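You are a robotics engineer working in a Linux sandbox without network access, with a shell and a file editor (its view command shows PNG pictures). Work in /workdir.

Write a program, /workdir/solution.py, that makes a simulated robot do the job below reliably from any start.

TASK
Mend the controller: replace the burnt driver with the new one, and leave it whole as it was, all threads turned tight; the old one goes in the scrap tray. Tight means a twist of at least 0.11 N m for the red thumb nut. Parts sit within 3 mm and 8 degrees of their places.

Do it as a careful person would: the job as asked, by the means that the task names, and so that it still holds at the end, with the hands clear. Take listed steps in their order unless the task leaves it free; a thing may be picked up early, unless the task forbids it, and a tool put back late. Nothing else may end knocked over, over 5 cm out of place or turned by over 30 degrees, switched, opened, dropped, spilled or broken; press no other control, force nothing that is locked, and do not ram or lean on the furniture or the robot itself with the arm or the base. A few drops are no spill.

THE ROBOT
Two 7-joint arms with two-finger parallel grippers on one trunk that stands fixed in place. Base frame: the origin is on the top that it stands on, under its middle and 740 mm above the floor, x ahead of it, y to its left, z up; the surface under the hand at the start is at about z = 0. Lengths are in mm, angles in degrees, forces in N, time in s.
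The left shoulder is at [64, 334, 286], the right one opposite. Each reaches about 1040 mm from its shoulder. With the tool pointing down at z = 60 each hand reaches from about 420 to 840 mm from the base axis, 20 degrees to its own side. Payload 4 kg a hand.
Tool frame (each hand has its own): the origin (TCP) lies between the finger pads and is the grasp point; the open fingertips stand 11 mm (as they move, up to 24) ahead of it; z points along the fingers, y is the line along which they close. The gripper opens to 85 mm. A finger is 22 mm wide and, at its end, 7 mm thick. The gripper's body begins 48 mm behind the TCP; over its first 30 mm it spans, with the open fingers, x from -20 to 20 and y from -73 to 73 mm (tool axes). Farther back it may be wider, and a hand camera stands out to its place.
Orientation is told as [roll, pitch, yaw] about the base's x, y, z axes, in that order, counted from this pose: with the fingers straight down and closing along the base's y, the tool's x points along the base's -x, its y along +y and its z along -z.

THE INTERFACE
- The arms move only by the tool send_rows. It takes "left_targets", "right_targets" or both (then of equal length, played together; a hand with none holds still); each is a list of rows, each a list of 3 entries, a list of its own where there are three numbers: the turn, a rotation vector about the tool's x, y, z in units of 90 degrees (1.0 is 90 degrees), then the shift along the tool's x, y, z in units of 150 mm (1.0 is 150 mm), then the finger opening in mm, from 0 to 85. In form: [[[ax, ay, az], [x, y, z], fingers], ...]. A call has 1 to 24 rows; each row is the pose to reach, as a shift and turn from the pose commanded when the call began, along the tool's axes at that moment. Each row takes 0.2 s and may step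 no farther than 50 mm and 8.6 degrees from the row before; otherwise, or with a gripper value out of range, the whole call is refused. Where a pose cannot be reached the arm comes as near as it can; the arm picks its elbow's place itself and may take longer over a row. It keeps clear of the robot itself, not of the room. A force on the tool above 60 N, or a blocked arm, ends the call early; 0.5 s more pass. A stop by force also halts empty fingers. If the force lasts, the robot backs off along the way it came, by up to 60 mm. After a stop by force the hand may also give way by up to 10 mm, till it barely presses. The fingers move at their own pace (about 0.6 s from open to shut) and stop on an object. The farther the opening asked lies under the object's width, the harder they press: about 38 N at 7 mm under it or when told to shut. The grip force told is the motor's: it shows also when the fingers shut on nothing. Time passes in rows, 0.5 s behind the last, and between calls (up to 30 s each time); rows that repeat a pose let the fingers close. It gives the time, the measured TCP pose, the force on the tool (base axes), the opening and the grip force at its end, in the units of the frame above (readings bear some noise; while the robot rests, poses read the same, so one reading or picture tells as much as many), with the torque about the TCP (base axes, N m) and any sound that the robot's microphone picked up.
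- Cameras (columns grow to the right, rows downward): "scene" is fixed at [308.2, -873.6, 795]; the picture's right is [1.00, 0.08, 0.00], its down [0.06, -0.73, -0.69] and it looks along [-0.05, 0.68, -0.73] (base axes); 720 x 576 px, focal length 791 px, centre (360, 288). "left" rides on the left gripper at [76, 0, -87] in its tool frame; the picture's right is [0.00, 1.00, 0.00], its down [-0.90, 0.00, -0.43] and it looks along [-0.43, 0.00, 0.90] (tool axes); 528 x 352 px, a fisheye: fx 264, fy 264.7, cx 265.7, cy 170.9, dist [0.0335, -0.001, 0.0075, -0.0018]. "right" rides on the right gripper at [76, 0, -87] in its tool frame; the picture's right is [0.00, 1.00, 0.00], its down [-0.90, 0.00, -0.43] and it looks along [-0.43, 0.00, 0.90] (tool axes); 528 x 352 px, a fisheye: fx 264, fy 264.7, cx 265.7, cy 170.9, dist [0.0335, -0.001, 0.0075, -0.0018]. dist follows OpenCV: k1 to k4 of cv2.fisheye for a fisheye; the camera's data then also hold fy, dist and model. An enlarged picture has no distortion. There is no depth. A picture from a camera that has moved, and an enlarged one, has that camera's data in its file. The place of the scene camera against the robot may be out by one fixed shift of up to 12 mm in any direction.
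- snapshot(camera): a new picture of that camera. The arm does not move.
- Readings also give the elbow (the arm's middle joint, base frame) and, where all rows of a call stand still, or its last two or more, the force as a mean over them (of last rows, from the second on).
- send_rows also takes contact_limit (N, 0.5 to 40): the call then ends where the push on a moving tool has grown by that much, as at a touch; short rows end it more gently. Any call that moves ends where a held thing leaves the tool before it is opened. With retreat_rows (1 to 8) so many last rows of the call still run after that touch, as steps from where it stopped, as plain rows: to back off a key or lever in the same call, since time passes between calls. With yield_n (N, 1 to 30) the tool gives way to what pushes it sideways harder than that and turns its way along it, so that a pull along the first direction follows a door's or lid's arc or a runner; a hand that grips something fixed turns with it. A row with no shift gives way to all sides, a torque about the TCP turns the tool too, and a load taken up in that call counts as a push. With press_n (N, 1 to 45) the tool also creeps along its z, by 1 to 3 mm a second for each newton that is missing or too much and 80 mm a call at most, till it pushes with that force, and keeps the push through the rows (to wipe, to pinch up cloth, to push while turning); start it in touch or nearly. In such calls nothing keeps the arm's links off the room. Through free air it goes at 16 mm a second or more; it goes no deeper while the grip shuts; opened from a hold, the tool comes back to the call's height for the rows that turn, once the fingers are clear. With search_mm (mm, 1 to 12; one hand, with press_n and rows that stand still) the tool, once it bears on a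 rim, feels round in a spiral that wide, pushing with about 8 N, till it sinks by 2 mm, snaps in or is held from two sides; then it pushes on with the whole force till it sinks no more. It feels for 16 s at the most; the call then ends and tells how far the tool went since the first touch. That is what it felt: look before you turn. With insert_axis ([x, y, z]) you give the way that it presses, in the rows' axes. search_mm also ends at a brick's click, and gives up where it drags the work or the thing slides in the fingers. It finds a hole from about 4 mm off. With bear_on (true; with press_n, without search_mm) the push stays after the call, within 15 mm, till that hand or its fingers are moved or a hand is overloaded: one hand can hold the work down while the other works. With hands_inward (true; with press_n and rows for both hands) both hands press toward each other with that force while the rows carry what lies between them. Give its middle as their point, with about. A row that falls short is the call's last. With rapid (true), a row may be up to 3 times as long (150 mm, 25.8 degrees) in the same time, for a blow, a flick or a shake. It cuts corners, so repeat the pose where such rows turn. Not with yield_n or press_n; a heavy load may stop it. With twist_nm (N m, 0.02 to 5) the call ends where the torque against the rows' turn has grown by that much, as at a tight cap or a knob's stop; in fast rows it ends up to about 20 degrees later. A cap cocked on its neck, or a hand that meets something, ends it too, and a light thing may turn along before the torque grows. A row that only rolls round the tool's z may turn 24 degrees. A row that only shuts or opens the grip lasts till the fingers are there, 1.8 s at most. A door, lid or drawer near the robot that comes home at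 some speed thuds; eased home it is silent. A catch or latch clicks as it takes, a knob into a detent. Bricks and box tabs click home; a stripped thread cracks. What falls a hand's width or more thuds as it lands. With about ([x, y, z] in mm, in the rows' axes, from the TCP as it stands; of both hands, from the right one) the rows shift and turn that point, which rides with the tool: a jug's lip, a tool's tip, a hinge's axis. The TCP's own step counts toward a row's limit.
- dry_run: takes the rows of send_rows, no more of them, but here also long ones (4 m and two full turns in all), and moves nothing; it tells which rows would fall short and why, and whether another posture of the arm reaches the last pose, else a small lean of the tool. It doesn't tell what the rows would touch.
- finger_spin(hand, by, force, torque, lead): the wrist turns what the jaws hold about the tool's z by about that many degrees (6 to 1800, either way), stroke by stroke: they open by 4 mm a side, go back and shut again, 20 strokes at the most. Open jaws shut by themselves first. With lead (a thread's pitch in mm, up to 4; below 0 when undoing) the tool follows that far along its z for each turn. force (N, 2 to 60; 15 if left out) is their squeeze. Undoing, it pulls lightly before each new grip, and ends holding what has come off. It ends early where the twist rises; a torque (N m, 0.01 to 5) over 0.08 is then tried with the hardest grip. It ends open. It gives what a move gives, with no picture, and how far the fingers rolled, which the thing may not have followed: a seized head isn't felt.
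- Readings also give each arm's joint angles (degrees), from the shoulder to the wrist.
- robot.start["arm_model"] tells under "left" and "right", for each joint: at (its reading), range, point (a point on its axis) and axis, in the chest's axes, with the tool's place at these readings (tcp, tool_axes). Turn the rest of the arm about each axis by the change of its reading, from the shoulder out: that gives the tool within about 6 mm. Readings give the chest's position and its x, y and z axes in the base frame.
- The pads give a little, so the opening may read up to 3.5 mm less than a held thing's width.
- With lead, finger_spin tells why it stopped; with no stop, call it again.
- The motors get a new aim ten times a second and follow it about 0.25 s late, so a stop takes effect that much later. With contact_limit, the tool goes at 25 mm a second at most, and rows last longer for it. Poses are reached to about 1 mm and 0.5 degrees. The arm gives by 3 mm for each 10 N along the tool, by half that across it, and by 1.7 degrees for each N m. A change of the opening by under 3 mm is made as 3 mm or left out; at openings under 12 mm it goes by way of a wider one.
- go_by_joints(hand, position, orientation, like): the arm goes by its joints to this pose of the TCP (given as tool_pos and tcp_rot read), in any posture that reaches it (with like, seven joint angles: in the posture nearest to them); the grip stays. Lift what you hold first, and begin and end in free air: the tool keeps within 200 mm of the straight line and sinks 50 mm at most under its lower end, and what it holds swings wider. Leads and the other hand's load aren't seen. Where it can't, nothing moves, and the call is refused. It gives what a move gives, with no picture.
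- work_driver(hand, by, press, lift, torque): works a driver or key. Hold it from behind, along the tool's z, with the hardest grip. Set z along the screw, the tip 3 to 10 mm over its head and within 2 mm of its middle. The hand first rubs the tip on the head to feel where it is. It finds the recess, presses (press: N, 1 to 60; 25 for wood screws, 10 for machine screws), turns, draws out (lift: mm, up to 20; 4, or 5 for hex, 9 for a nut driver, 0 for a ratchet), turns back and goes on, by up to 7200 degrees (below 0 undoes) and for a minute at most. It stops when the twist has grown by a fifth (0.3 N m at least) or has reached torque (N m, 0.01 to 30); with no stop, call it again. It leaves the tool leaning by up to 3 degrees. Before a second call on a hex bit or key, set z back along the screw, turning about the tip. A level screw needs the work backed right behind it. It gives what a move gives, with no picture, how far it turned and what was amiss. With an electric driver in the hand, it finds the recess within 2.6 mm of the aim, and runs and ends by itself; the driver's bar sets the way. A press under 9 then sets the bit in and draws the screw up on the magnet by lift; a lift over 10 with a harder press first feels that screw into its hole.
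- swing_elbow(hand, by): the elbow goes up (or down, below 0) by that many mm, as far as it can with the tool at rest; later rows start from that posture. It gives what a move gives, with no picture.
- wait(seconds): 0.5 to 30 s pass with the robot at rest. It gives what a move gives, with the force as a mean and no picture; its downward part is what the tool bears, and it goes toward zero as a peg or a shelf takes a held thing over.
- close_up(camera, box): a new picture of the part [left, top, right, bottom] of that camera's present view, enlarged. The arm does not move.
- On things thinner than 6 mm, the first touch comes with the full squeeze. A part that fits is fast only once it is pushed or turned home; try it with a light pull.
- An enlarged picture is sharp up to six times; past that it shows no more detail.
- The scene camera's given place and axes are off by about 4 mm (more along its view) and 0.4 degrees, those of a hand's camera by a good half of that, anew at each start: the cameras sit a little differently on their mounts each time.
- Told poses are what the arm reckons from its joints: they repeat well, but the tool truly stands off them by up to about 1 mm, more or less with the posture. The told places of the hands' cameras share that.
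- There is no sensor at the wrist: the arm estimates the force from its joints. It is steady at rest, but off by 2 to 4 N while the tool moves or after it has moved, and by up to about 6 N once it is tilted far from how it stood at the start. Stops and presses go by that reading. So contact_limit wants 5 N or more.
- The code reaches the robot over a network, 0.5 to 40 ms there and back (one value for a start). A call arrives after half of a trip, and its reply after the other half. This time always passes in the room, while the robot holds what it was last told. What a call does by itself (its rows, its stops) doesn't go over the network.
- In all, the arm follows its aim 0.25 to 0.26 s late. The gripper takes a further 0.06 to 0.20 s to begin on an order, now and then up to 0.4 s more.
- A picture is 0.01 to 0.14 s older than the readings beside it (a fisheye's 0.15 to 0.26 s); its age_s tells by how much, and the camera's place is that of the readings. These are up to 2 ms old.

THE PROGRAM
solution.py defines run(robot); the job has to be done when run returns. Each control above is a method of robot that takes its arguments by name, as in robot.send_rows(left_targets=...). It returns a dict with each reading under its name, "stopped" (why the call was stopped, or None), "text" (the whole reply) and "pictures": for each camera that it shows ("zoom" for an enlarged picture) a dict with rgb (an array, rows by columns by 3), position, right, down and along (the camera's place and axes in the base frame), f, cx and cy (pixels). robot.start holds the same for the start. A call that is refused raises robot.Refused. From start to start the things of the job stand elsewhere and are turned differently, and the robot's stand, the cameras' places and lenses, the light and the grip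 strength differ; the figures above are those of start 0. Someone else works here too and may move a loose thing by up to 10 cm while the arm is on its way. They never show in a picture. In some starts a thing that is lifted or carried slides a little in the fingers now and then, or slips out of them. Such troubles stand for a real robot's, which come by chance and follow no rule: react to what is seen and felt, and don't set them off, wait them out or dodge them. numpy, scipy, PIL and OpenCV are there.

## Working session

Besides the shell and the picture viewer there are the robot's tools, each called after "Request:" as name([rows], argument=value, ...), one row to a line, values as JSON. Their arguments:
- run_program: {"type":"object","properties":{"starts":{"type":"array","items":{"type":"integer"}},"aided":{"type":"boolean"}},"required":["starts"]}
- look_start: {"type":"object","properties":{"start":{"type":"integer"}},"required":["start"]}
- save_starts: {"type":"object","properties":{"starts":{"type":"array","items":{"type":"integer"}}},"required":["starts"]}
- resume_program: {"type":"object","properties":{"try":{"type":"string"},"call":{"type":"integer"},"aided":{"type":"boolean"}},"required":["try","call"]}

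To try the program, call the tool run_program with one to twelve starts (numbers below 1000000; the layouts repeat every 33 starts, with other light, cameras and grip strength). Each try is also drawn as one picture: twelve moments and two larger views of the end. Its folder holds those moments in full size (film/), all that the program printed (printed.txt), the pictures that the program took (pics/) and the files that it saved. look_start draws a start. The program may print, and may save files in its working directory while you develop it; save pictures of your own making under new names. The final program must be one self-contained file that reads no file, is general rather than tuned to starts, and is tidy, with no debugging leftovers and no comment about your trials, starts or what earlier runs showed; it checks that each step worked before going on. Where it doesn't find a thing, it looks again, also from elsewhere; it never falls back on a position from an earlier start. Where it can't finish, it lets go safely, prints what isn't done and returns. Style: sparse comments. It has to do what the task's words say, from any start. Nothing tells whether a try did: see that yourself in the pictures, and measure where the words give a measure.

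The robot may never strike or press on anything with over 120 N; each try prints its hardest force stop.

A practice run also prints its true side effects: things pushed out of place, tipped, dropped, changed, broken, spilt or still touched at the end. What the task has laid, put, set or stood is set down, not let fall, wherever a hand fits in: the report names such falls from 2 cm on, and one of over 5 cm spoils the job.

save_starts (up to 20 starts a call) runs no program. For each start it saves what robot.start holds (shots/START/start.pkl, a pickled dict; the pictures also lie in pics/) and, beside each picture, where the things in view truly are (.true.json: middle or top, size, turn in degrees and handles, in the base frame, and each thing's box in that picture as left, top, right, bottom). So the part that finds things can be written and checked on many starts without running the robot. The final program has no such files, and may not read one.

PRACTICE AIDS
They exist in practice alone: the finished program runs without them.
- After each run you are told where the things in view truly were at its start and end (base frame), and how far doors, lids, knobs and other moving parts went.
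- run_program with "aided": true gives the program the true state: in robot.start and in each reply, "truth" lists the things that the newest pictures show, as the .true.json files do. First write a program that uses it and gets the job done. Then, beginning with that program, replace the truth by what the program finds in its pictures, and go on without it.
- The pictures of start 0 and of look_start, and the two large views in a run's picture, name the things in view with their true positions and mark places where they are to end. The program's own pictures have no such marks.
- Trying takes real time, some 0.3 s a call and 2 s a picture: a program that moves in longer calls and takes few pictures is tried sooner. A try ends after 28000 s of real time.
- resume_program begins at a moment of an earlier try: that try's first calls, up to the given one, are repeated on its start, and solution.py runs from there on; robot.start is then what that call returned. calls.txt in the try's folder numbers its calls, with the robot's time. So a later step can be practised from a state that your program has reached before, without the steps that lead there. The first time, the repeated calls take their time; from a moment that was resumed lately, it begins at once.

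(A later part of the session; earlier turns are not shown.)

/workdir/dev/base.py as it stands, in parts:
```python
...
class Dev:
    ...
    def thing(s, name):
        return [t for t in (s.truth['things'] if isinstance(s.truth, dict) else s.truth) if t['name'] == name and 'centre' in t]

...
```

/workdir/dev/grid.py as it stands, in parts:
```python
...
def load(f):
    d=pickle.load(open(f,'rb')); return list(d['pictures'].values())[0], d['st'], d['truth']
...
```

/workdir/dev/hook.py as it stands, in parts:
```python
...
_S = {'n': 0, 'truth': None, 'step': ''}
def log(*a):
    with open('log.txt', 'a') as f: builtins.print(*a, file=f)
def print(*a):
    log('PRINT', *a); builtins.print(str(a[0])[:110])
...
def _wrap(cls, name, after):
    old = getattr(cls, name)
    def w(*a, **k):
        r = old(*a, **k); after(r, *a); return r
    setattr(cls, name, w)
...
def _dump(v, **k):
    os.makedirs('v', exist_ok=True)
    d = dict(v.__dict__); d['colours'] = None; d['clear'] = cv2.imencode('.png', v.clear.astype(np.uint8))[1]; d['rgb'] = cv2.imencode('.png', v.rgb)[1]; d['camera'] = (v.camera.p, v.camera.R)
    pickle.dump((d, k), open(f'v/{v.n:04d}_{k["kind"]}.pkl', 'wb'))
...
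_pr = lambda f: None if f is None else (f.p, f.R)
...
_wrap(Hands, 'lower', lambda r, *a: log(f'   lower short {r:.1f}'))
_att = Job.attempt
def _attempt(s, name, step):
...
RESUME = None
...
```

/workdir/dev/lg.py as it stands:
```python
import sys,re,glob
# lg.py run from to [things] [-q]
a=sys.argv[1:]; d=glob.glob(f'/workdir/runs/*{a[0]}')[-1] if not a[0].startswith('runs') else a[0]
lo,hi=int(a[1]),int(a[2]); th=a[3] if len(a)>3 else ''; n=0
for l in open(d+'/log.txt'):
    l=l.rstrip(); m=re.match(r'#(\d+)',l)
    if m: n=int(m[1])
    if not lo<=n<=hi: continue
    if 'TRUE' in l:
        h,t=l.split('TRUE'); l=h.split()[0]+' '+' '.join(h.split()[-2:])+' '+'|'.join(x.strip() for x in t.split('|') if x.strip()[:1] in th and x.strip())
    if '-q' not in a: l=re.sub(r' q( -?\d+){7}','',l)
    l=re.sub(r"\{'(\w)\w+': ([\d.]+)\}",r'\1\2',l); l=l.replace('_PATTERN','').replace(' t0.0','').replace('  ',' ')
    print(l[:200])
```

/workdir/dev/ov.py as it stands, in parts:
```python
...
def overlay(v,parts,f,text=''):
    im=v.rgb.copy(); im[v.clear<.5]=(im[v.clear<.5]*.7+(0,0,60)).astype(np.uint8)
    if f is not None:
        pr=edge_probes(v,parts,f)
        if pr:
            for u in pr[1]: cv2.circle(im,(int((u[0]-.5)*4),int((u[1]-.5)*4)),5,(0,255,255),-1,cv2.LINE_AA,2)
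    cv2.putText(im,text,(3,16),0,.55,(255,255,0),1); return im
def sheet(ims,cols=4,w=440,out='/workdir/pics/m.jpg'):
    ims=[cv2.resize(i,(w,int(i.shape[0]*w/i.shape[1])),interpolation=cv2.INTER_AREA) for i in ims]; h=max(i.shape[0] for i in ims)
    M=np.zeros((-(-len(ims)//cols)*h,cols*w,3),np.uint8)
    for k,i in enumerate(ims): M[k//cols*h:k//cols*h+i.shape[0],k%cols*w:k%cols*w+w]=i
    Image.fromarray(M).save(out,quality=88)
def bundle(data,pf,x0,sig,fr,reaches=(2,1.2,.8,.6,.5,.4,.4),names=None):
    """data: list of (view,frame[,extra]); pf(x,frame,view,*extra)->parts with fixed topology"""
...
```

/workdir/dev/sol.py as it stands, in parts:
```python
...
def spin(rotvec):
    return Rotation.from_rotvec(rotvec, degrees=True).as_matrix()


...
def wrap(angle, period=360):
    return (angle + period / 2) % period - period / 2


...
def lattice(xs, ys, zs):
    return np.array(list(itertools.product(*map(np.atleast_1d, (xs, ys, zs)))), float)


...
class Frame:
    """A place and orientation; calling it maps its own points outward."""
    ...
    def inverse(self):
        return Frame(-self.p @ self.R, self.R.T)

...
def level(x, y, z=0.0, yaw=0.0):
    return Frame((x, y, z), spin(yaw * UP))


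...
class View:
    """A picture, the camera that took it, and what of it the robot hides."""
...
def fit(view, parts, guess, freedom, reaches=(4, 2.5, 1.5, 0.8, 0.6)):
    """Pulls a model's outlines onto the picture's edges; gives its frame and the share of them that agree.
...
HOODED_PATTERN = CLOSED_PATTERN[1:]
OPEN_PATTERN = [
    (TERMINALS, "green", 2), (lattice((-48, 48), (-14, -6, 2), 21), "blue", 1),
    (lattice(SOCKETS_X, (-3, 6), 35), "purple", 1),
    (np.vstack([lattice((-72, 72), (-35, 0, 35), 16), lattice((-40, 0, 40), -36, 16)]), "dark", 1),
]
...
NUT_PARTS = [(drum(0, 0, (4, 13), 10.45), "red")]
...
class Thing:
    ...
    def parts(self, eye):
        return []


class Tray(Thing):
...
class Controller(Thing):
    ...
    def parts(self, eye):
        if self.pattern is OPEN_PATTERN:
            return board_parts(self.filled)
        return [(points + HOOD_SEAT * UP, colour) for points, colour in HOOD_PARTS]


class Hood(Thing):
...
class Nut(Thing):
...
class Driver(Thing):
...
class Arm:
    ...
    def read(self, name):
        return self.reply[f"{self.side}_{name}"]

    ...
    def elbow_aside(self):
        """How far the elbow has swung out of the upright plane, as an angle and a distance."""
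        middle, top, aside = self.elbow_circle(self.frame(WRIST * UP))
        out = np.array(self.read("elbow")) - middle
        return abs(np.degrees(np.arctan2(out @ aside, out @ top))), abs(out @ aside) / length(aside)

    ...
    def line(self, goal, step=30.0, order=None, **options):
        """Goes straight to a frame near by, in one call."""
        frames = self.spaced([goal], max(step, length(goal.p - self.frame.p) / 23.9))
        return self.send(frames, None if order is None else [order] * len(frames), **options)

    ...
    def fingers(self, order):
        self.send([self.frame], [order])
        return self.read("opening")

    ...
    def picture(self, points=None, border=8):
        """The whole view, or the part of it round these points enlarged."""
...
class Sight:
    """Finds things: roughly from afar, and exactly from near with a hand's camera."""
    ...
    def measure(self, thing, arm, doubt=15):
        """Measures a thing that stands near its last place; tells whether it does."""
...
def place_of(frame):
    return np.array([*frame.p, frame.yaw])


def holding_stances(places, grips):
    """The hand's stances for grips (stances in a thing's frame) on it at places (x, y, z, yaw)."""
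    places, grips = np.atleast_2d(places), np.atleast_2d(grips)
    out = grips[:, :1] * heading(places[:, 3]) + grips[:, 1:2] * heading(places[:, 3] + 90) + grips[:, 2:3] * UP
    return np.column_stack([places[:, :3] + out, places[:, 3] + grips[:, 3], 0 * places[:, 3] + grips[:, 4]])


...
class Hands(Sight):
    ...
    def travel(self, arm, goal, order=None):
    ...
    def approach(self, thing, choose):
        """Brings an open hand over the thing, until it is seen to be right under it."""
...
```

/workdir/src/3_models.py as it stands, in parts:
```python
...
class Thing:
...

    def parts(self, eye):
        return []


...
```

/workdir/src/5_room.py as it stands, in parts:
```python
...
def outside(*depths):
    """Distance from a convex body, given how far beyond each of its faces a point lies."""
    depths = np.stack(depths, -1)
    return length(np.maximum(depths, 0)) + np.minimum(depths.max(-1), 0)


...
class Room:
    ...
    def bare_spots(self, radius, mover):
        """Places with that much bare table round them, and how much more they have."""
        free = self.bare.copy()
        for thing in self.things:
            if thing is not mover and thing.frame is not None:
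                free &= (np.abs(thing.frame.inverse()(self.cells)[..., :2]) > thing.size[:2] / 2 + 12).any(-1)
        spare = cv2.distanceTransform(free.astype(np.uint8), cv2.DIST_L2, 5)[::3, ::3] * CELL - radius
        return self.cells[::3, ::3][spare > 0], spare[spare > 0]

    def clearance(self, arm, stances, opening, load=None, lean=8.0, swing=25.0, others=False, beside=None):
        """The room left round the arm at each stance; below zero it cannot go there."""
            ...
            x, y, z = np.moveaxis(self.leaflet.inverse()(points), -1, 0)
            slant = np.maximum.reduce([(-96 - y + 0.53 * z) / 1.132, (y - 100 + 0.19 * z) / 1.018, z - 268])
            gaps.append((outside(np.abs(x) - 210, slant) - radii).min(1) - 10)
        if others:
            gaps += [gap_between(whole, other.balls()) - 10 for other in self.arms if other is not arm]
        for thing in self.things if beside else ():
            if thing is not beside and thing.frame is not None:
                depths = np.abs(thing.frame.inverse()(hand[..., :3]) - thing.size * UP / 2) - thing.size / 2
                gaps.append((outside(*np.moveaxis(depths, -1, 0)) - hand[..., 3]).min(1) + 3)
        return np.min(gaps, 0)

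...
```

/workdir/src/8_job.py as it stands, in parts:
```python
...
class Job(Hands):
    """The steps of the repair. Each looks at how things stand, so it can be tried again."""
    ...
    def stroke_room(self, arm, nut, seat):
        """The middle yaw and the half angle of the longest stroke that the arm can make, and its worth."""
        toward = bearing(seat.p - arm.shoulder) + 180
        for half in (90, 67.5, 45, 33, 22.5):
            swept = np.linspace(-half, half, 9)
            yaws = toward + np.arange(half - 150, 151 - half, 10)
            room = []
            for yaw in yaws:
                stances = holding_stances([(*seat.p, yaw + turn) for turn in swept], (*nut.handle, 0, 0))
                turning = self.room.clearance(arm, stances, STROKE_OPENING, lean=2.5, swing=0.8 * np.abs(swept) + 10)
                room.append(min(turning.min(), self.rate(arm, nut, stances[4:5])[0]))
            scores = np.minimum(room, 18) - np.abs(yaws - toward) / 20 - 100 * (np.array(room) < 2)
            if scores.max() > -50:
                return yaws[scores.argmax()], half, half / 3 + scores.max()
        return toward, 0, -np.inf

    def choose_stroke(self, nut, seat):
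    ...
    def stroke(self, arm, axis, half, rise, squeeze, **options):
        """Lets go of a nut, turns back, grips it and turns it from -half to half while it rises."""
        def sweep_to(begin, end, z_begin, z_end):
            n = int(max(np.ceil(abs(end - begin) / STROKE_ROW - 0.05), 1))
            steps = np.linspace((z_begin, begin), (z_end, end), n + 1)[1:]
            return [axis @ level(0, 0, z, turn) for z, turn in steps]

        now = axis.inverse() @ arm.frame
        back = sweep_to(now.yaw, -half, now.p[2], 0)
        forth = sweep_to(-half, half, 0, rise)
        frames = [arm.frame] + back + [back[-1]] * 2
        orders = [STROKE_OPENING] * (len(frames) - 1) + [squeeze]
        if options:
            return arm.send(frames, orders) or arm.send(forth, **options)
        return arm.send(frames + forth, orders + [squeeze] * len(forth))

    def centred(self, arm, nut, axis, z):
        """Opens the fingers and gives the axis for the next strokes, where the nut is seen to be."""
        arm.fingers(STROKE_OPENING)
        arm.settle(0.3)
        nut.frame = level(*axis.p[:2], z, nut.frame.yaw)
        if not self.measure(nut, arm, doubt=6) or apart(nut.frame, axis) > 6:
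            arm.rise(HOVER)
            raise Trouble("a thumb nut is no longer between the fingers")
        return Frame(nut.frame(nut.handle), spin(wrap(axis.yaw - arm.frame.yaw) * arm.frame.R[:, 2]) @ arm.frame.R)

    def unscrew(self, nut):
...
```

```bash
cd /workdir && python3 dev/lg.py 015_start25 92 130 CB; grep CAL runs/015_start25/log.txt
```

```text
#92 t247.9 travel/raise_elbow r0 b250 p 222.2 342.9 38.8 r -0.1 0.1 -40.1 F -0.8 0.2 0.5 Tz 0.02 o20.8 g14.0
#93 t248.7 set_down/lower r1 p 222.2 342.7 38.5 r -0.1 0.1 -40.2 F -0.7 0.2 0.4 Tz 0.02 o20.8 g14.4
#94 t251.4 set_down/lower r11 c6.0 p 222.1 343.0 26.1 r 0.1 0.2 -40.2 F -1.9 0.2 4.6 Tz -0.09 o20.8 g13.6
  lower short -0.4
#95 t252.9 let_go/fingers r1 p 222.1 342.8 25.9 r -0.1 0.1 -40.2 F -1.8 1.6 0.3 Tz -0.09 o35.9 g0.2
#96 t253.8 let_go/rise r2 p 221.3 342.1 59.7 r 0.0 0.2 -40.2 F -1.4 1.2 -1.1 Tz -0.15 o35.9 g0.0
===== take off the hood
  grip hood right 0.0 0.0 22.0 0.0 0.0 True
#97 t257.4 travel/follow l11 p -15.2 763.7 390.2 r 0.0 0.1 59.9 F 3.3 -1.0 0.1 Tz 0.01 o85.3 g0.1
#98 t260.1 travel/follow r8 p 287.1 323.1 130.4 r -0.2 0.2 -0.7 F -1.2 1.8 0.8 Tz -0.05 o78.3 g0.0
#99 t262.2 travel/follow r8 p 245.1 202.3 94.2 r 0.0 0.0 44.1 F -2.8 0.7 -0.5 Tz -0.04 o78.3 g0.0
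#100 t263.7 travel/raise_elbow r0 b250 p 245.1 202.2 93.7 r 0.0 0.0 44.0 F -2.2 1.9 0.3 Tz -0.07 o78.3 g0.0
#101 close_up right C 248 200 33 y-135 t0
  match HOOD 248.5 198.0 16.0 y42.0 0.91
  MEASURE hood True 246.6 197.6 16.0 y45.1 share 0.63
#102 t264.6 take_off_hood/go_down_to r1 p 247.7 197.1 84.5 r 0.0 0.0 45.0 F -0.2 1.3 0.3 Tz 0.0 o78.3 g0.1
#103 t266.5 take_off_hood/go_down_to r7 c9 p 246.9 197.8 57.6 r 0.0 0.0 45.0 F -1.0 1.1 1.2 Tz -0.18 o78.3 g0.1
#104 t268.1 grasp/fingers r1 p 246.8 197.7 57.6 r 0.2 0.0 45.0 F -2.8 3.2 1.1 Tz -0.19 o55.9 g20.7
#105 t270.3 lift/rise r8 c30 p 247.2 196.9 81.4 r 0.1 0.0 45.0 F -1.1 1.3 -0.3 Tz -0.12 o55.9 g20.4
#106 snapshot scene C 248 200 33 y-135 t0
#107 t274.8 travel/follow r14 p 276.4 -90.9 53.2 r 0.0 0.0 20.1 F -1.0 2.2 0.5 Tz 0.04 o55.9 g20.5
#108 t275.5 set_down/lower r1 p 276.2 -89.1 54.3 r 0.0 -0.1 20.1 F -1.5 1.8 0.7 Tz -0.01 o55.9 g20.2
#109 t278.4 set_down/lower r11 c6.0 p 276.0 -89.3 41.7 r 0.1 0.0 20.1 F -0.5 0.4 0.6 Tz -0.02 o55.9 g21.0 STOP stopped in row 11 (right hand): the force on the tool changed by as much as was asked; th
  lower short -0.3
#110 t279.6 let_go/fingers r1 p 276.1 -89.3 41.6 r 0.1 -0.1 20.1 F -1.0 -0.1 1.5 Tz -0.04 o78.3 g0.1
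#111 t280.5 let_go/rise r2 p 276.5 -89.6 77.8 r 0.1 -0.1 20.1 F -0.8 1.1 0.6 Tz -0.07 o78.3 g0.0
===== find the burnt driver
#112 t284.2 travel/follow r12 p 286.9 219.3 128.9 r -0.1 0.1 29.7 F -1.6 0.5 0.2 Tz -0.01 o85.3 g0.1
#113 snapshot right C 248 200 33 y-135 t0|B 248 200 34 y-135 t0
  match OPEN 248.1 199.6 0.0 y-133.9 0.61
#114 close_up right C 248 200 33 y-135 t0|B 248 200 34 y-135 t0
  match OPEN 245.1 205.6 0.0 y-134.9 0.63
  MEASURE controller True 246.0 199.2 0.0 y-134.9 share 0.77
#115 close_up right C 248 200 33 y-135 t0|B 248 200 34 y-135 t0
===== put the burnt driver in the scrap tray
  grip burnt driver right 0.0 2.5 19.0 180.0 0.0 False
#116 t286.9 calibrate/fingers r1 p 286.0 220.1 129.1 r -0.1 0.1 29.7 F -2.0 0.9 1.0 Tz -0.04 o21.6 g0.0
#117 close_up right C 248 200 33 y-135 t0|B 248 200 34 y-135 t0
  CAL right False -76.1 -1.3 106.2 0.81
#118 t288.6 travel/follow r5 p 247.8 197.5 97.9 r -0.1 0.0 45.2 F -0.4 0.8 0.4 Tz 0.0 o27.5 g0.0
#119 close_up right C 248 200 33 y-135 t0|B 248 200 34 y-135 t0
  match OPEN 250.5 201.2 0.0 y-131.9 0.53
  MEASURE controller True 247.2 199.5 0.0 y-134.9 share 0.68
#120 t289.5 pull_burnt/go_down_to r1 p 248.8 198.1 73.6 r -0.1 0.0 45.1 F -0.6 2.1 0.7 Tz -0.09 o27.5 g0.0
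#121 t290.6 pull_burnt/go_down_to r3 c9 p 249.1 198.2 61.5 r -0.1 0.0 45.1 F -0.6 1.0 0.6 Tz -0.13 o27.5 g0.1
#122 t291.8 grasp/fingers r1 p 249.2 197.8 61.6 r -0.2 0.1 45.1 F 0.5 -0.1 1.6 Tz -0.12 o14.0 g19.7
#123 t293.9 lift/rise r8 c30 p 249.1 197.9 85.7 r -0.1 0.0 45.1 F -0.4 1.1 0.4 Tz -0.09 o14.0 g19.9 heard: pop
#124 snapshot scene C 248 200 33 y-135 t0|B 248 200 58 y-135 t0
PRINT put the burnt driver in the scrap tray: there is no room for the burnt driver
  grip burnt driver right 0.0 2.5 19.0 180.0 0.0 False
#125 t296.4 hover/travel r1 p 249.2 197.9 97.3 r -0.1 0.1 45.1 F -1.0 0.5 -0.3 Tz -0.06 o28.1 g0.1
PRINT put the burnt driver in the scrap tray: the burnt driver slipped out
PRINT put the burnt driver in the scrap tray: neither hand can get at the burnt driver
PRINT Not done: put the burnt driver in the scrap tray; fit the new driver; put the hood back; tighten the second thumb nut; tighten the first thumb nut; take the hands away
   CAL right False -76.1 -1.3 106.2 0.81
   CAL right False -76.1 -1.3 106.2 0.79
   CAL right False -76.1 -1.3 106.2 0.81
   CAL right False -76.1 -1.3 106.2 0.81
```

```bash
cd /workdir && cat >> dev/ov.py <<'E'
import glob
def lv(f):
    d,k=pickle.load(open(f,'rb')); v=View.__new__(View); v.__dict__.update(d); v.rgb=cv2.imdecode(d['rgb'],1); v.clear=cv2.imdecode(d['clear'],0).astype(np.float32); v.camera=Frame(*d['camera'])
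    for n in ('frame','hand','mount'):
        if k.get(n): k[n]=Frame(*k[n])
    v.k=k; v.name=f.split('runs/')[-1].replace('_start',':').replace('/v/','#').replace('.pkl',''); return v
def parts_of(v,f=None):
    k=v.k['kind'].replace('held',''); f=f or v.k['frame']; eye=f.inverse()(v.camera.p)
    if k.startswith('controller'):
        c=Controller(); c.filled=v.k['filled']; c.pattern=OPEN_PATTERN if 'open' in k else HOODED_PATTERN; return c.parts(eye)
    return {'thumb':Nut(0),'hood':Hood(),'new':Driver('','purple'),'burnt':Driver('','dark'),'scrap':Tray()}[k].parts(eye)
def show(f):
    v=lv(f)
    return overlay(v,parts_of(v),v.k['frame'],v.name) if v.k.get('frame') else overlay(v,None,None,v.name)
if __name__=='__main__':
    fs=[f for a in sys.argv[3:] for f in sorted(glob.glob('/workdir/runs/%s_start%s/v/*%s*.pkl'%tuple(a.split(':'))))]
    sheet([show(f) for f in fs],int(sys.argv[1]),int(sys.argv[2]))
E
python3 dev/ov.py 4 440 015:25:007_ 015:25:017_ 015:25:117_ 015:25:031_ 015:25:101_ 015:25:114_ 015:25:119_ 015:25:113_
```

```text
(no output)
```

View /workdir/pics/m.jpg

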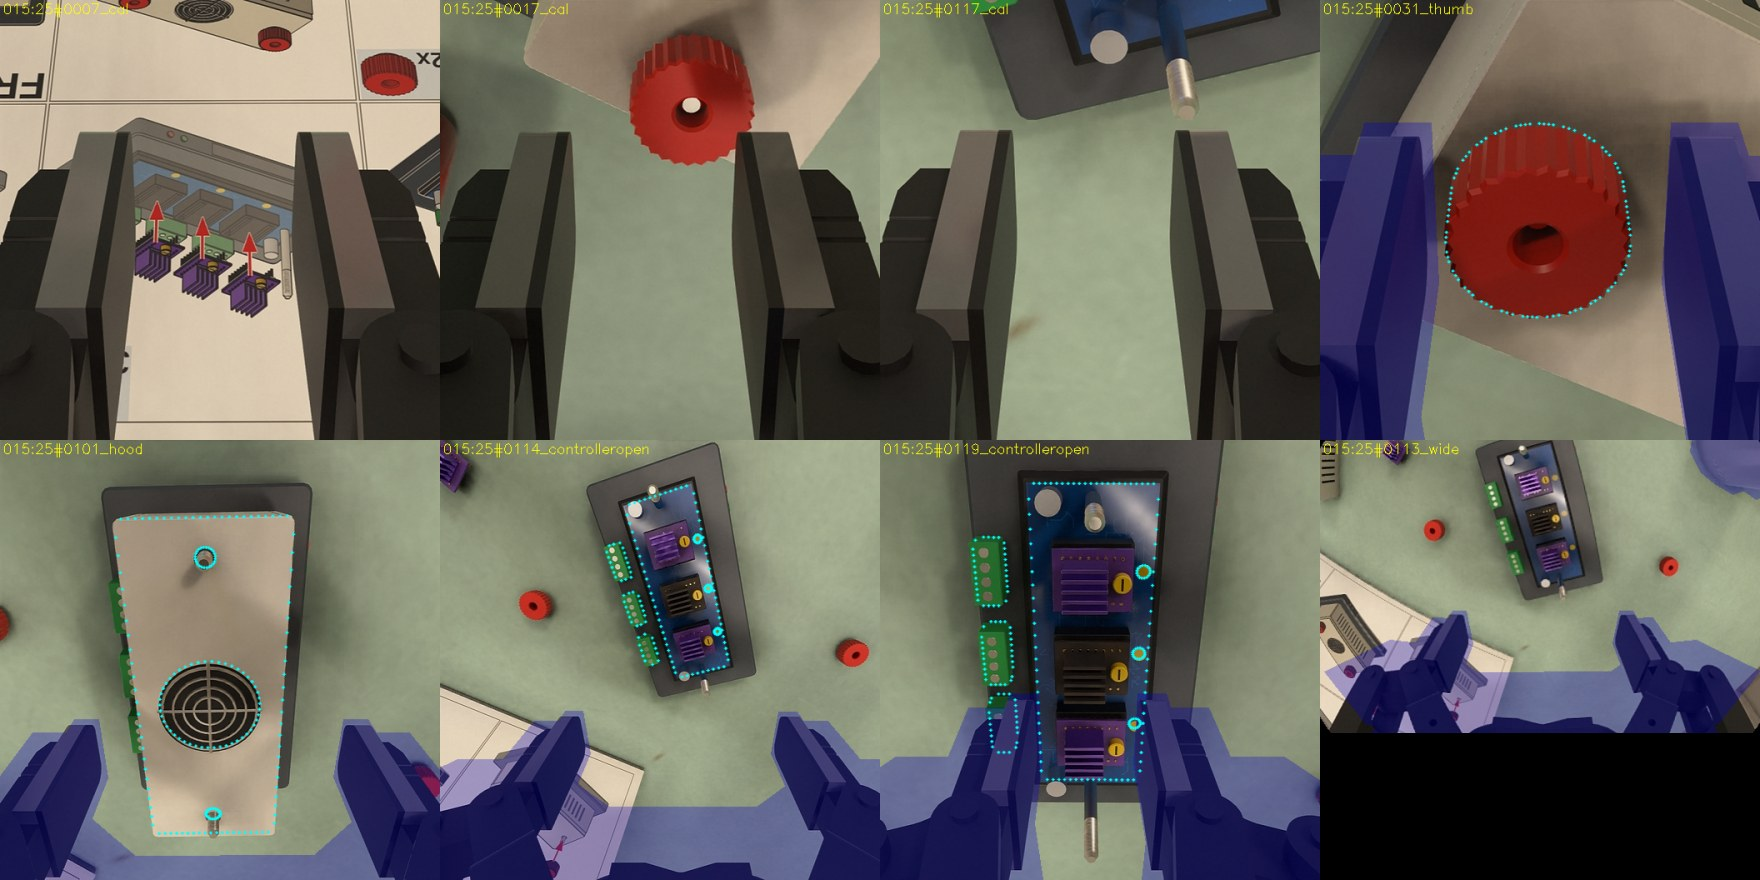

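```bash
cd /workdir
python3 - <<'E'
p='/workdir/src/8_job.py'; s=open(p).read()
s=s.replace("frames = [arm.frame] + back + [back[-1]] * 2","frames = [arm.frame] + back + [back[-1]] * 2")
s=s.replace('''        return Frame(nut.frame(nut.handle), spin(wrap(axis.yaw - arm.frame.yaw) * arm.frame.R[:, 2]) @ arm.frame.R)
''','''        axis = Frame(nut.frame(nut.handle), axis.R)
        arm.line(axis @ level(0, 0, 0, (axis.inverse() @ arm.frame).yaw))
        return axis
''')
s=s.replace("for half in (90, 67.5, 45, 33, 22.5)","for half in (67.5, 45, 33, 22.5)")
s=s.replace('''        now = axis.inverse() @ arm.frame
        back''','''        now = axis.inverse() @ arm.frame
        axis = arm.frame @ level(0, 0, -now.p[2], -now.yaw)
        back''')
open(p,'w').write(s)
p='/workdir/src/5_room.py'; s=open(p).read()
s=s.replace('''                gaps.append((outside(*np.moveaxis(depths, -1, 0)) - hand[..., 3]).min(1) + 3)
''','''                gap = (outside(*np.moveaxis(depths, -1, 0)) - hand[..., 3]).min(1) + 3
                gaps.append(np.where(thing.covers(stances[:, :3]), np.inf, gap))
''')
s=s.replace('''free &= (np.abs(thing.frame.inverse()(self.cells)[..., :2]) > thing.size[:2] / 2 + 12).any(-1)''','free &= ~thing.covers(self.cells, 12)')
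open(p,'w').write(s)
p='/workdir/src/3_models.py'; s=open(p).read()
s=s.replace('''    def parts(self, eye):
        return []
''','''    def covers(self, points, margin=0.0):
        return (np.abs(self.frame.inverse()(points)[..., :2]) < self.size[:2] / 2 + margin).all(-1)

    def parts(self, eye):
        return []
''')
open(p,'w').write(s)
p='/workdir/dev/hook.py'; s=open(p).read()
s=s.replace("_att = Job.attempt","_wrap(Job, 'stroke', lambda r, s, arm, *a: log('   swivel %.0f' % arm.elbow_aside()[0]) if _S['n'] % 5 == 0 else 0)\n_att = Job.attempt")
open(p,'w').write(s)
E
cat > dev/x_cal.py <<'E'
def _caltest(s):
    for arm in s.arms:
        for o in (85, 22):
            op = arm.fingers(o)
            v = arm.picture(arm.frame(lattice(-11, (-o / 2 - 12, o / 2 + 12), (-4, 31))), border=14)
            _dump(v, kind=f'cal{o}', hand=_pr(arm.frame), opening=op, mount=_pr(arm.mount), side=arm.side)
    nut = s.nuts[1]
    arm, grip, half = s.approach(nut, lambda: s.choose_stroke(nut, nut.frame))
    st = holding_stances(place_of(nut.frame), grip)[0]
    for dy in (-90, 0, 90):
        g = st + (0, 0, 16, dy, 0)
        if s.room.clearance(arm, g, 36)[0] > 0:
            s.travel(arm, g); s.measure(nut, arm)
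_steps0 = Job.steps
Job.steps = lambda s: _steps0(s)[:1] + [('cal', lambda: _caltest(s))]
Sight.calibrate = lambda s, arm: None
E
python3 dev/build.py hook x_cal
```

```text
(no output)
```

Request:
run_program(starts=[27,13,14,19,32,7], aided=true)

```text
start 27: the program ran to its end; ended at 35 s after 29 calls; force stops 0; side effects: none; picture: runs/016_start27/film.png
truly, at the start (base frame, mm): plotter controller middle [234.0, 170.0, 33.0], turned -47.0 degrees; fan hood middle [235.0, 170.0, 36.0], turned -47.0 degrees; driver middle [140.0, 35.0, 11.0], turned -15.0 degrees; red thumb nut middle [196.0, 211.0, 63.0], turned -47.0 degrees; red thumb nut middle [273.0, 129.0, 63.0], turned -47.0 degrees; scrap tray top [225.0, -75.0, 4.0], turned -90.0 degrees; leaflet middle [481.0, 131.0, 133.0], turned -80.0 degrees; scrap tray middle [225.0, -75.0, 14.0], turned -90.0 degrees; spares holder middle [95.0, -65.0, 6.0], turned -90.0 degrees
truly, at the end (base frame, mm): plotter controller middle [234.0, 170.0, 33.0], turned -47.0 degrees; fan hood middle [235.0, 170.0, 36.0], turned -47.0 degrees; driver middle [140.0, 35.0, 11.0], turned -15.0 degrees; red thumb nut middle [196.0, 211.0, 63.0], turned -47.0 degrees; red thumb nut middle [273.0, 129.0, 63.0], turned -47.0 degrees; scrap tray top [225.0, -75.0, 4.0], turned -90.0 degrees; leaflet middle [481.0, 131.0, 133.0], turned -80.0 degrees; scrap tray middle [225.0, -75.0, 14.0], turned -90.0 degrees; spares holder middle [95.0, -65.0, 6.0], turned -90.0 degrees
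The controller is mended.

start 13: the program ran to its end; ended at 41 s after 33 calls; force stops 0; side effects: none; picture: runs/016_start13/film.png
truly, at the start (base frame, mm): plotter controller middle [263.0, 233.0, 33.0], turned -81.0 degrees; fan hood middle [263.0, 233.0, 36.0], turned -81.0 degrees; driver middle [150.0, 268.0, 11.0], turned -115.0 degrees; red thumb nut middle [255.0, 289.0, 63.0], turned -81.0 degrees; red thumb nut middle [272.0, 178.0, 63.0], turned -81.0 degrees; scrap tray top [196.0, -17.0, 4.0], turned -172.0 degrees; leaflet middle [494.0, 161.0, 133.0], turned -84.0 degrees; scrap tray middle [196.0, -17.0, 14.0], turned -172.0 degrees; spares holder middle [95.0, -65.0, 6.0], turned -90.0 degrees
truly, at the end (base frame, mm): plotter controller middle [263.0, 233.0, 33.0], turned -81.0 degrees; fan hood middle [263.0, 233.0, 36.0], turned -81.0 degrees; driver middle [150.0, 268.0, 11.0], turned -115.0 degrees; red thumb nut middle [255.0, 289.0, 63.0], turned -81.0 degrees; red thumb nut middle [272.0, 178.0, 63.0], turned -81.0 degrees; scrap tray top [196.0, -17.0, 4.0], turned -172.0 degrees; leaflet middle [494.0, 161.0, 133.0], turned -84.0 degrees; scrap tray middle [196.0, -17.0, 14.0], turned -172.0 degrees; spares holder middle [95.0, -65.0, 6.0], turned -90.0 degrees
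The controller is mended.

start 14: the program ran to its end; ended at 35 s after 33 calls; force stops 0; side effects: none; picture: runs/016_start14/film.png
truly, at the start (base frame, mm): plotter controller middle [202.0, 142.0, 33.0], turned -19.0 degrees; fan hood middle [202.0, 142.0, 36.0], turned -19.0 degrees; driver middle [36.0, 81.0, 11.0], turned -158.0 degrees; red thumb nut middle [149.0, 160.0, 63.0], turned -19.0 degrees; red thumb nut middle [256.0, 124.0, 63.0], turned -19.0 degrees; scrap tray top [240.0, -26.0, 4.0], turned 65.0 degrees; leaflet middle [500.0, 22.0, 133.0], turned -98.0 degrees; scrap tray middle [240.0, -26.0, 14.0], turned 65.0 degrees; spares holder middle [95.0, -165.0, 6.0], turned -90.0 degrees
truly, at the end (base frame, mm): plotter controller middle [202.0, 142.0, 33.0], turned -19.0 degrees; fan hood middle [202.0, 142.0, 36.0], turned -19.0 degrees; driver middle [36.0, 81.0, 11.0], turned -158.0 degrees; red thumb nut middle [149.0, 160.0, 63.0], turned -19.0 degrees; red thumb nut middle [256.0, 124.0, 63.0], turned -19.0 degrees; scrap tray top [240.0, -26.0, 4.0], turned 65.0 degrees; scrap tray middle [240.0, -26.0, 14.0], turned 65.0 degrees; leaflet middle [500.0, 22.0, 133.0], turned -98.0 degrees; spares holder middle [95.0, -165.0, 6.0], turned -90.0 degrees
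The controller is mended.

start 19: the program ran to its end; ended at 37 s after 33 calls; force stops 0; side effects: none; picture: runs/016_start19/film.png
truly, at the start (base frame, mm): plotter controller middle [201.0, 188.0, 33.0], turned -142.0 degrees; fan hood middle [201.0, 188.0, 36.0], turned -142.0 degrees; driver middle [187.0, -142.0, 11.0], turned -49.0 degrees; red thumb nut middle [245.0, 222.0, 63.0], turned -142.0 degrees; red thumb nut middle [156.0, 153.0, 63.0], turned -142.0 degrees; scrap tray top [230.0, -28.0, 4.0], turned 14.0 degrees; leaflet middle [460.0, -56.0, 133.0], turned -105.0 degrees; scrap tray middle [230.0, -28.0, 14.0], turned 14.0 degrees
truly, at the end (base frame, mm): plotter controller middle [201.0, 188.0, 33.0], turned -142.0 degrees; fan hood middle [201.0, 188.0, 36.0], turned -142.0 degrees; driver middle [187.0, -142.0, 11.0], turned -49.0 degrees; red thumb nut middle [245.0, 222.0, 63.0], turned -142.0 degrees; red thumb nut middle [156.0, 153.0, 63.0], turned -142.0 degrees; scrap tray top [230.0, -28.0, 4.0], turned 14.0 degrees; scrap tray middle [230.0, -28.0, 14.0], turned 14.0 degrees; leaflet middle [460.0, -56.0, 133.0], turned -105.0 degrees; spares holder middle [95.0, -165.0, 6.0], turned -90.0 degrees
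The controller is mended.

start 32: the program ran to its end; ended at 24 s after 32 calls; force stops 0; side effects: none; picture: runs/016_start32/film.png
truly, at the start (base frame, mm): plotter controller middle [114.0, 181.0, 33.0], turned -99.0 degrees; fan hood middle [114.0, 181.0, 36.0], turned -99.0 degrees; driver middle [213.0, 14.0, 11.0], turned 71.0 degrees; red thumb nut middle [123.0, 236.0, 63.0], turned -99.0 degrees; red thumb nut middle [106.0, 126.0, 63.0], turned -99.0 degrees; scrap tray top [261.0, 175.0, 4.0], turned 119.0 degrees; leaflet middle [479.0, 181.0, 133.0], turned -82.0 degrees; scrap tray middle [261.0, 175.0, 14.0], turned 119.0 degrees; spares holder middle [95.0, -65.0, 6.0], turned -90.0 degrees
truly, at the end (base frame, mm): plotter controller middle [114.0, 181.0, 33.0], turned -99.0 degrees; fan hood middle [114.0, 181.0, 36.0], turned -99.0 degrees; driver middle [213.0, 14.0, 11.0], turned 71.0 degrees; red thumb nut middle [123.0, 236.0, 63.0], turned -99.0 degrees; red thumb nut middle [106.0, 126.0, 63.0], turned -99.0 degrees; scrap tray top [261.0, 175.0, 4.0], turned 119.0 degrees; spares holder middle [95.0, -65.0, 6.0], turned -90.0 degrees; scrap tray middle [261.0, 175.0, 14.0], turned 119.0 degrees; leaflet middle [479.0, 181.0, 133.0], turned -82.0 degrees
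cal: neither hand has room to turn a thumb nut
cal: neither hand has room to turn a thumb nut
cal: neither hand has room to turn a thumb nut
Not done: cal

start 7: the program ran to its end; ended at 39 s after 34 calls; force stops 0; side effects: none; picture: runs/016_start7/film.png
truly, at the start (base frame, mm): plotter controller middle [137.0, -90.0, 33.0], turned 101.0 degrees; fan hood middle [137.0, -90.0, 36.0], turned 101.0 degrees; driver middle [133.0, 37.0, 11.0], turned 151.0 degrees; red thumb nut middle [147.0, -145.0, 63.0], turned 101.0 degrees; red thumb nut middle [126.0, -35.0, 63.0], turned 101.0 degrees; scrap tray top [50.0, 126.0, 4.0], turned -173.0 degrees
truly, at the end (base frame, mm): plotter controller middle [137.0, -90.0, 33.0], turned 101.0 degrees; fan hood middle [137.0, -90.0, 36.0], turned 101.0 degrees; driver middle [133.0, 37.0, 11.0], turned 151.0 degrees; red thumb nut middle [147.0, -145.0, 63.0], turned 101.0 degrees; red thumb nut middle [126.0, -35.0, 63.0], turned 101.0 degrees; scrap tray top [50.0, 126.0, 4.0], turned -173.0 degrees; scrap tray middle [50.0, 126.0, 14.0], turned -173.0 degrees; spares holder middle [155.0, 215.0, 6.0], turned 90.0 degrees; leaflet middle [-212.0, -1.0, 133.0], turned 107.0 degrees
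The controller is mended.
```

```bash
cd /workdir && cat >> dev/ov.py <<'E'
def state(f):
    import io,zlib,sol
    class U(pickle.Unpickler):
        def persistent_load(p,n): return getattr(sol,n)
    return U(io.BytesIO(zlib.decompress(pickle.load(open(f,'rb'))))).load()
E
python3 dev/lg.py 016_start32 0 24 CD | cut -c1-130
cat > dev/t4.py <<'E'
from ov import *
ims=[]
for f in sorted(glob.glob('runs/016_*/v/*cal*'))[:12]:
    v=lv(f); v.clear[:]=1; ims.append(overlay(v,None,None,v.name))
sheet(ims,6,300)
E
python3 dev/t4.py
```

```text
===== find the parts
#1 t1.4 attempt/survey l4 p 452.3 523.2 389.8 r 0.1 0.0 0.0 F -1.1 -1.4 0.3 Tz -0.18 o85.1 g0.0
#2 t2.5 attempt/survey r3 p 374.6 33.0 389.8 r 0.1 -0.1 0.0 F 0.1 0.9 -1.0 Tz -0.34 o85.1 g0.0
#3 snapshot left C 114 181 33 y-99 t0|D 213 14 11 y71 t0
#4 snapshot right C 114 181 33 y-99 t0|D 213 14 11 y71 t0
#5 snapshot scene C 114 181 33 y-99 t0|D 213 14 11 y71 t0
  match LEAFLET 476.5 181.0 0.0 y-82.0 0.73
  match CLOSED 115.0 185.0 0.0 y-98.0 0.75
  match TRAY 258.5 175.0 0.0 y-61.0 0.79
  spot new driver 211.5 18.1 0.0 y0.0
#6 t4.8 travel/follow l2 p 440.9 550.0 389.7 r -0.1 0.0 -9.9 F -0.1 -1.7 0.9 Tz -0.14 o85.1 g0.1
#7 t7.1 travel/follow r9 p 125.2 37.4 310.6 r -0.1 -0.2 9.2 F -0.2 0.1 -0.7 Tz -0.16 o85.1 g0.0
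#8 snapshot right C 114 181 33 y-99 t0|D 213 14 11 y71 t0
  match CLOSED 115.0 180.0 0.0 y-98.0 0.88
  match CLOSED 115.0 185.0 0.0 y-98.0 0.75
  match LEAFLET 476.5 178.0 0.0 y-82.0 0.94
===== cal
#9 t8.2 _caltest/fingers l1 p 440.8 549.4 390.0 r -0.1 0.0 -10.0 F -0.3 -1.5 0.7 Tz -0.07 o85.1 g0.0
#10 close_up left C 114 181 33 y-99 t0|D 213 14 11 y71 t0
#11 t9.6 _caltest/fingers l1 p 440.9 549.4 389.9 r -0.1 0.0 -10.0 F -0.2 -1.5 0.7 Tz -0.07 o21.6 g0.1
#12 close_up left C 114 181 33 y-99 t0|D 213 14 11 y71 t0
#13 t10.3 _caltest/fingers r1 p 126.2 37.4 310.4 r -0.1 0.0 9.2 F 0.3 -0.1 -0.5 Tz -0.12 o85.1 g0.1
#14 close_up right C 114 181 33 y-99 t0|D 213 14 11 y71 t0
#15 t11.7 _caltest/fingers r1 p 126.2 37.4 310.4 r -0.1 0.0 9.2 F 0.3 -0.1 -0.4 Tz -0.13 o22.4 g0.0
#16 close_up right C 114 181 33 y-99 t0|D 213 14 11 y71 t0
PRINT cal: neither hand has room to turn a thumb nut
#17 t13.4 _caltest/fingers l1 p 440.9 549.4 389.8 r -0.1 0.0 -10.0 F -0.3 -1.5 0.7 Tz -0.07 o85.1 g0.0
#18 close_up left C 114 181 33 y-99 t0|D 213 14 11 y71 t0
#19 t15.0 _caltest/fingers l1 p 440.9 549.4 389.7 r -0.1 0.0 -10.0 F -0.5 -1.4 0.7 Tz -0.08 o22.4 g0.1
#20 close_up left C 114 181 33 y-99 t0|D 213 14 11 y71 t0
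#21 t16.6 _caltest/fingers r1 p 126.2 37.4 310.3 r -0.1 0.0 9.2 F 0.3 -0.1 -0.5 Tz -0.12 o85.1 g0.1
#22 close_up right C 114 181 33 y-99 t0|D 213 14 11 y71 t0
#23 t17.9 _caltest/fingers r1 p 126.2 37.4 310.3 r -0.1 0.0 9.2 F 0.3 -0.2 -0.4 Tz -0.12 o21.6 g0.2
#24 close_up right C 114 181 33 y-99 t0|D 213 14 11 y71 t0
PRINT cal: neither hand has room to turn a thumb nut
```

View /workdir/pics/m.jpg

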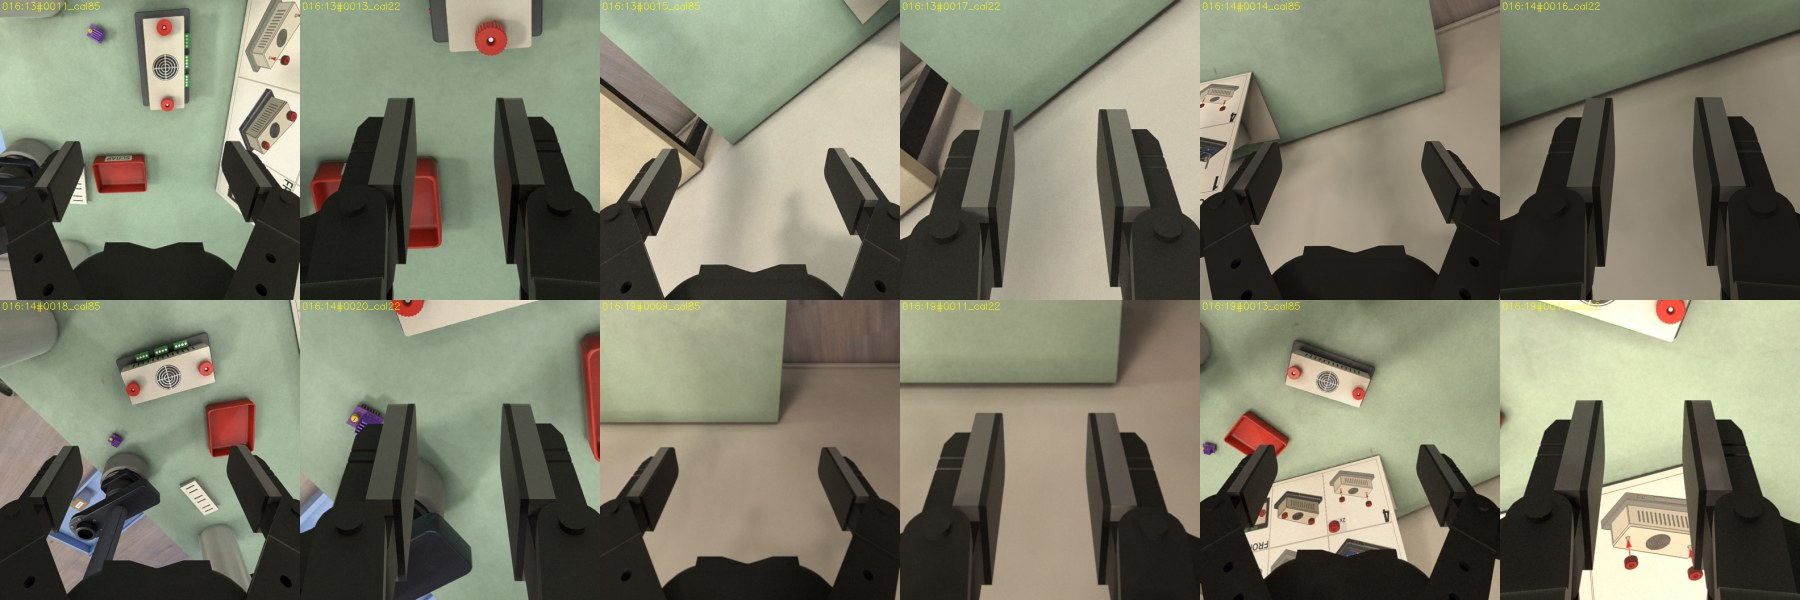

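```bash
cd /workdir && cat > dev/t4.py <<'E'
from ov import *
def pf(x,f=None,v=None):
    h=11+x[0]; P=[]
    one=[(lattice(-11,(h+x[1],h+x[2]),(-4,x[3])),'light'),(lattice((-11,11),(h-2,h+20),(x[3]-1,60)),None),(lattice((-11,x[4]),(h,h+x[2]),(-4,31)),'shade'),
         (np.vstack([lattice(-11,(h+4,h+x[5]),x[6]),lattice(-11,(h+4,h+x[7]),(x[8],31))]),'shade')]
    return [(p*(1,s,1),c) for s in(1,-1) for p,c in one]
x0=[0,.8,5.8,31,11,10.5,5,12,9]
data=[]
for f in sorted(glob.glob('runs/016_*/v/*cal22*'))+sorted(glob.glob('runs/015_*/v/*cal*')):
    v=lv(f); v.clear[:]=1; H=v.k['hand']; v.camera=H.inverse()@v.camera
    r,sh=max((fit(v,pf(x0),Frame(s),(3,3,1,0,0,0),(2.5,1.5,1)) for s in lattice((-3,0,3),(-3,0,3),0)),key=lambda r:r[1]); data.append((v,r))
x,F=bundle(data,pf,x0,[0,.5,1,1,0,1,2,1,2],(2,2,2,0,0,.5),(1.2,.8,.6,.4,.4),names='dh in out L xf c1 z0 w z1')
ims=[]; M={}
for (v,_),f in zip(data,F):
    r,sh=fit(v,pf(x),f,(3,3,3,0,0,.5),(.8,.6,.4)); m=r.inverse()@v.camera; M[v.name.split('#')[0][4:],v.k['side']]=(r,m)
    print(v.name,v.k['side'],v.k['opening'],m.p,round(r.yaw,2),round(sh,2))
    ims.append(overlay(v,pf(x),r))
sheet(ims[:4])
print(np.mean([m.p for r,m in M.values()],0),np.std([m.p for r,m in M.values()],0))
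for f in sorted(glob.glob('runs/016_*/v/*thumb*')):
    v=lv(f); H=v.k['hand']; r,m=M[v.name.split('#')[0][4:],v.k['side']]; v.camera=H@m; g=v.k['frame']
    a,_=fit(v,NUT_PARTS,g,(5,5,0,0,0,0)); b,_=fit(v,NUT_PARTS,g,(5,5,5,0,0,0))
    print(v.name,'yaw %4.0f'%H.yaw,g.p[:2],a.p[:2],b.p)
E
python3 dev/t4.py
```

```text
dh=0.00(0.00) in=1.47(0.02) out=6.45(0.03) L=29.59(0.11) xf=11.00(0.00) c1=10.03(0.13) z0=4.90(0.10) w=11.80(0.04) z1=9.43(0.34) | med res 0.048 p80 0.119
016:13#0013_cal22 left 22.0 [-74.58  -1.14 104.34] -0.04 0.9
016:13#0017_cal22 right 22.3 [-74.32   0.08 100.49] 0.2 0.66
016:14#0016_cal22 left 22.0 [-73.85  -0.95 103.1 ] 0.31 0.89
016:14#0020_cal22 right 22.4 [-73.14  -0.74 101.27] 0.27 0.64
016:19#0011_cal22 left 22.4 [-74.63   0.64  99.04] 0.01 0.88
016:19#0015_cal22 right 21.4 [-76.29   0.29 107.62] -0.21 0.66
016:27#0014_cal22 left 22.0 [-74.41   1.39 104.31] 0.06 0.69
016:27#0018_cal22 right 22.0 [-76.3   -1.09 106.16] -0.02 0.87
016:32#0012_cal22 left 21.6 [-72.67   1.67 103.26] 0.45 0.69
016:32#0016_cal22 right 22.4 [-75.44   0.03 105.9 ] 0.16 0.69
016:32#0020_cal22 left 22.4 [-71.19   1.09 100.13] -0.04 0.71
016:32#0024_cal22 right 21.6 [-76.68   0.14 109.06] 0.25 0.66
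016:32#0028_cal22 left 22.0 [-71.91   1.41 101.66] 0.23 0.7
016:32#0032_cal22 right 22.4 [-75.4    0.04 105.8 ] 0.17 0.69
016:7#0018_cal22 left 22.4 [-73.64  -0.9  107.13] 0.09 0.66
016:7#0022_cal22 right 22.4 [-76.41  -2.96 104.82] -0.19 0.81
015:25#0007_cal right 22.4 [-72.22  -0.23 105.48] 0.39 0.58
015:25#0012_cal right 22.4 [-72.29  -0.67  98.46] -0.02 0.87
015:25#0017_cal right 22.4 [-72.27  -0.41 101.54] 0.22 0.67
015:25#0117_cal right 21.6 [-73.83  -0.82 100.84] -0.15 0.88
[-74.52  -0.36 103.58] [1.27 1.14 2.63]
016:13#0023_thumb yaw -115 [272.82 177.89] [272.35 178.94] [271.69 177.63  52.78]
016:13#0027_thumb yaw  155 [272.22 179.02] [273.63 179.36] [271.74 180.13  52.11]
016:13#0030_thumb yaw -115 [272.12 176.78] [271.9  178.27] [271.21 176.85  53.04]
016:13#0033_thumb yaw  -25 [273.33 179.5 ] [271.85 179.31] [273.08 178.75  53.49]
016:14#0023_thumb yaw -116 [258.12 123.64] [256.21 123.86] [255.62 122.7   53.51]
016:14#0027_thumb yaw  154 [255.01 121.79] [255.59 123.67] [254.34 124.16  53.61]
016:14#0030_thumb yaw -116 [258.71 125.05] [256.87 125.31] [256.09 123.96  52.92]
016:14#0033_thumb yaw  -26 [255.86 125.88] [255.71 123.98] [256.91 123.37  53.14]
016:19#0021_thumb yaw -111 [243.16 224.15] [243.93 222.11] [243.8  221.87  55.44]
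016:19#0023_thumb yaw -111 [244.49 223.81] [245.37 221.71] [245.29 221.52  55.61]
016:19#0027_thumb yaw  159 [246.94 224.65] [244.69 223.87] [245.68 223.46  57.67]
016:19#0030_thumb yaw -111 [244.55 225.25] [245.35 223.04] [245.57 223.59  56.98]
016:19#0033_thumb yaw  -21 [243.89 222.54] [246.17 223.27] [245.32 223.67  57.45]
016:27#0020_thumb yaw  135 [274.02 130.71] [273.26 130.22] [272.79 130.69  54.73]
016:27#0023_thumb yaw   44 [273.76 128.5 ] [273.1  129.17] [273.76 129.8   54.49]
016:27#0026_thumb yaw  135 [274.12 129.55] [273.45 128.97] [272.75 129.68  54.28]
016:27#0029_thumb yaw -135 [272.35 129.75] [273.02 129.13] [272.59 128.72  55.05]
016:7#0025_thumb yaw   98 [ 145.81 -146.11] [ 146.71 -144.12] [ 146.53 -142.95   53.22]
016:7#0028_thumb yaw    8 [ 144.67 -144.97] [ 146.63 -145.75] [ 148.49 -145.5    52.1 ]
016:7#0031_thumb yaw   98 [ 146.85 -148.17] [ 147.75 -146.24] [ 147.51 -144.59   52.34]
016:7#0034_thumb yaw -172 [ 149.01 -146.69] [ 147.07 -145.87] [ 145.47 -146.09   52.47]
```

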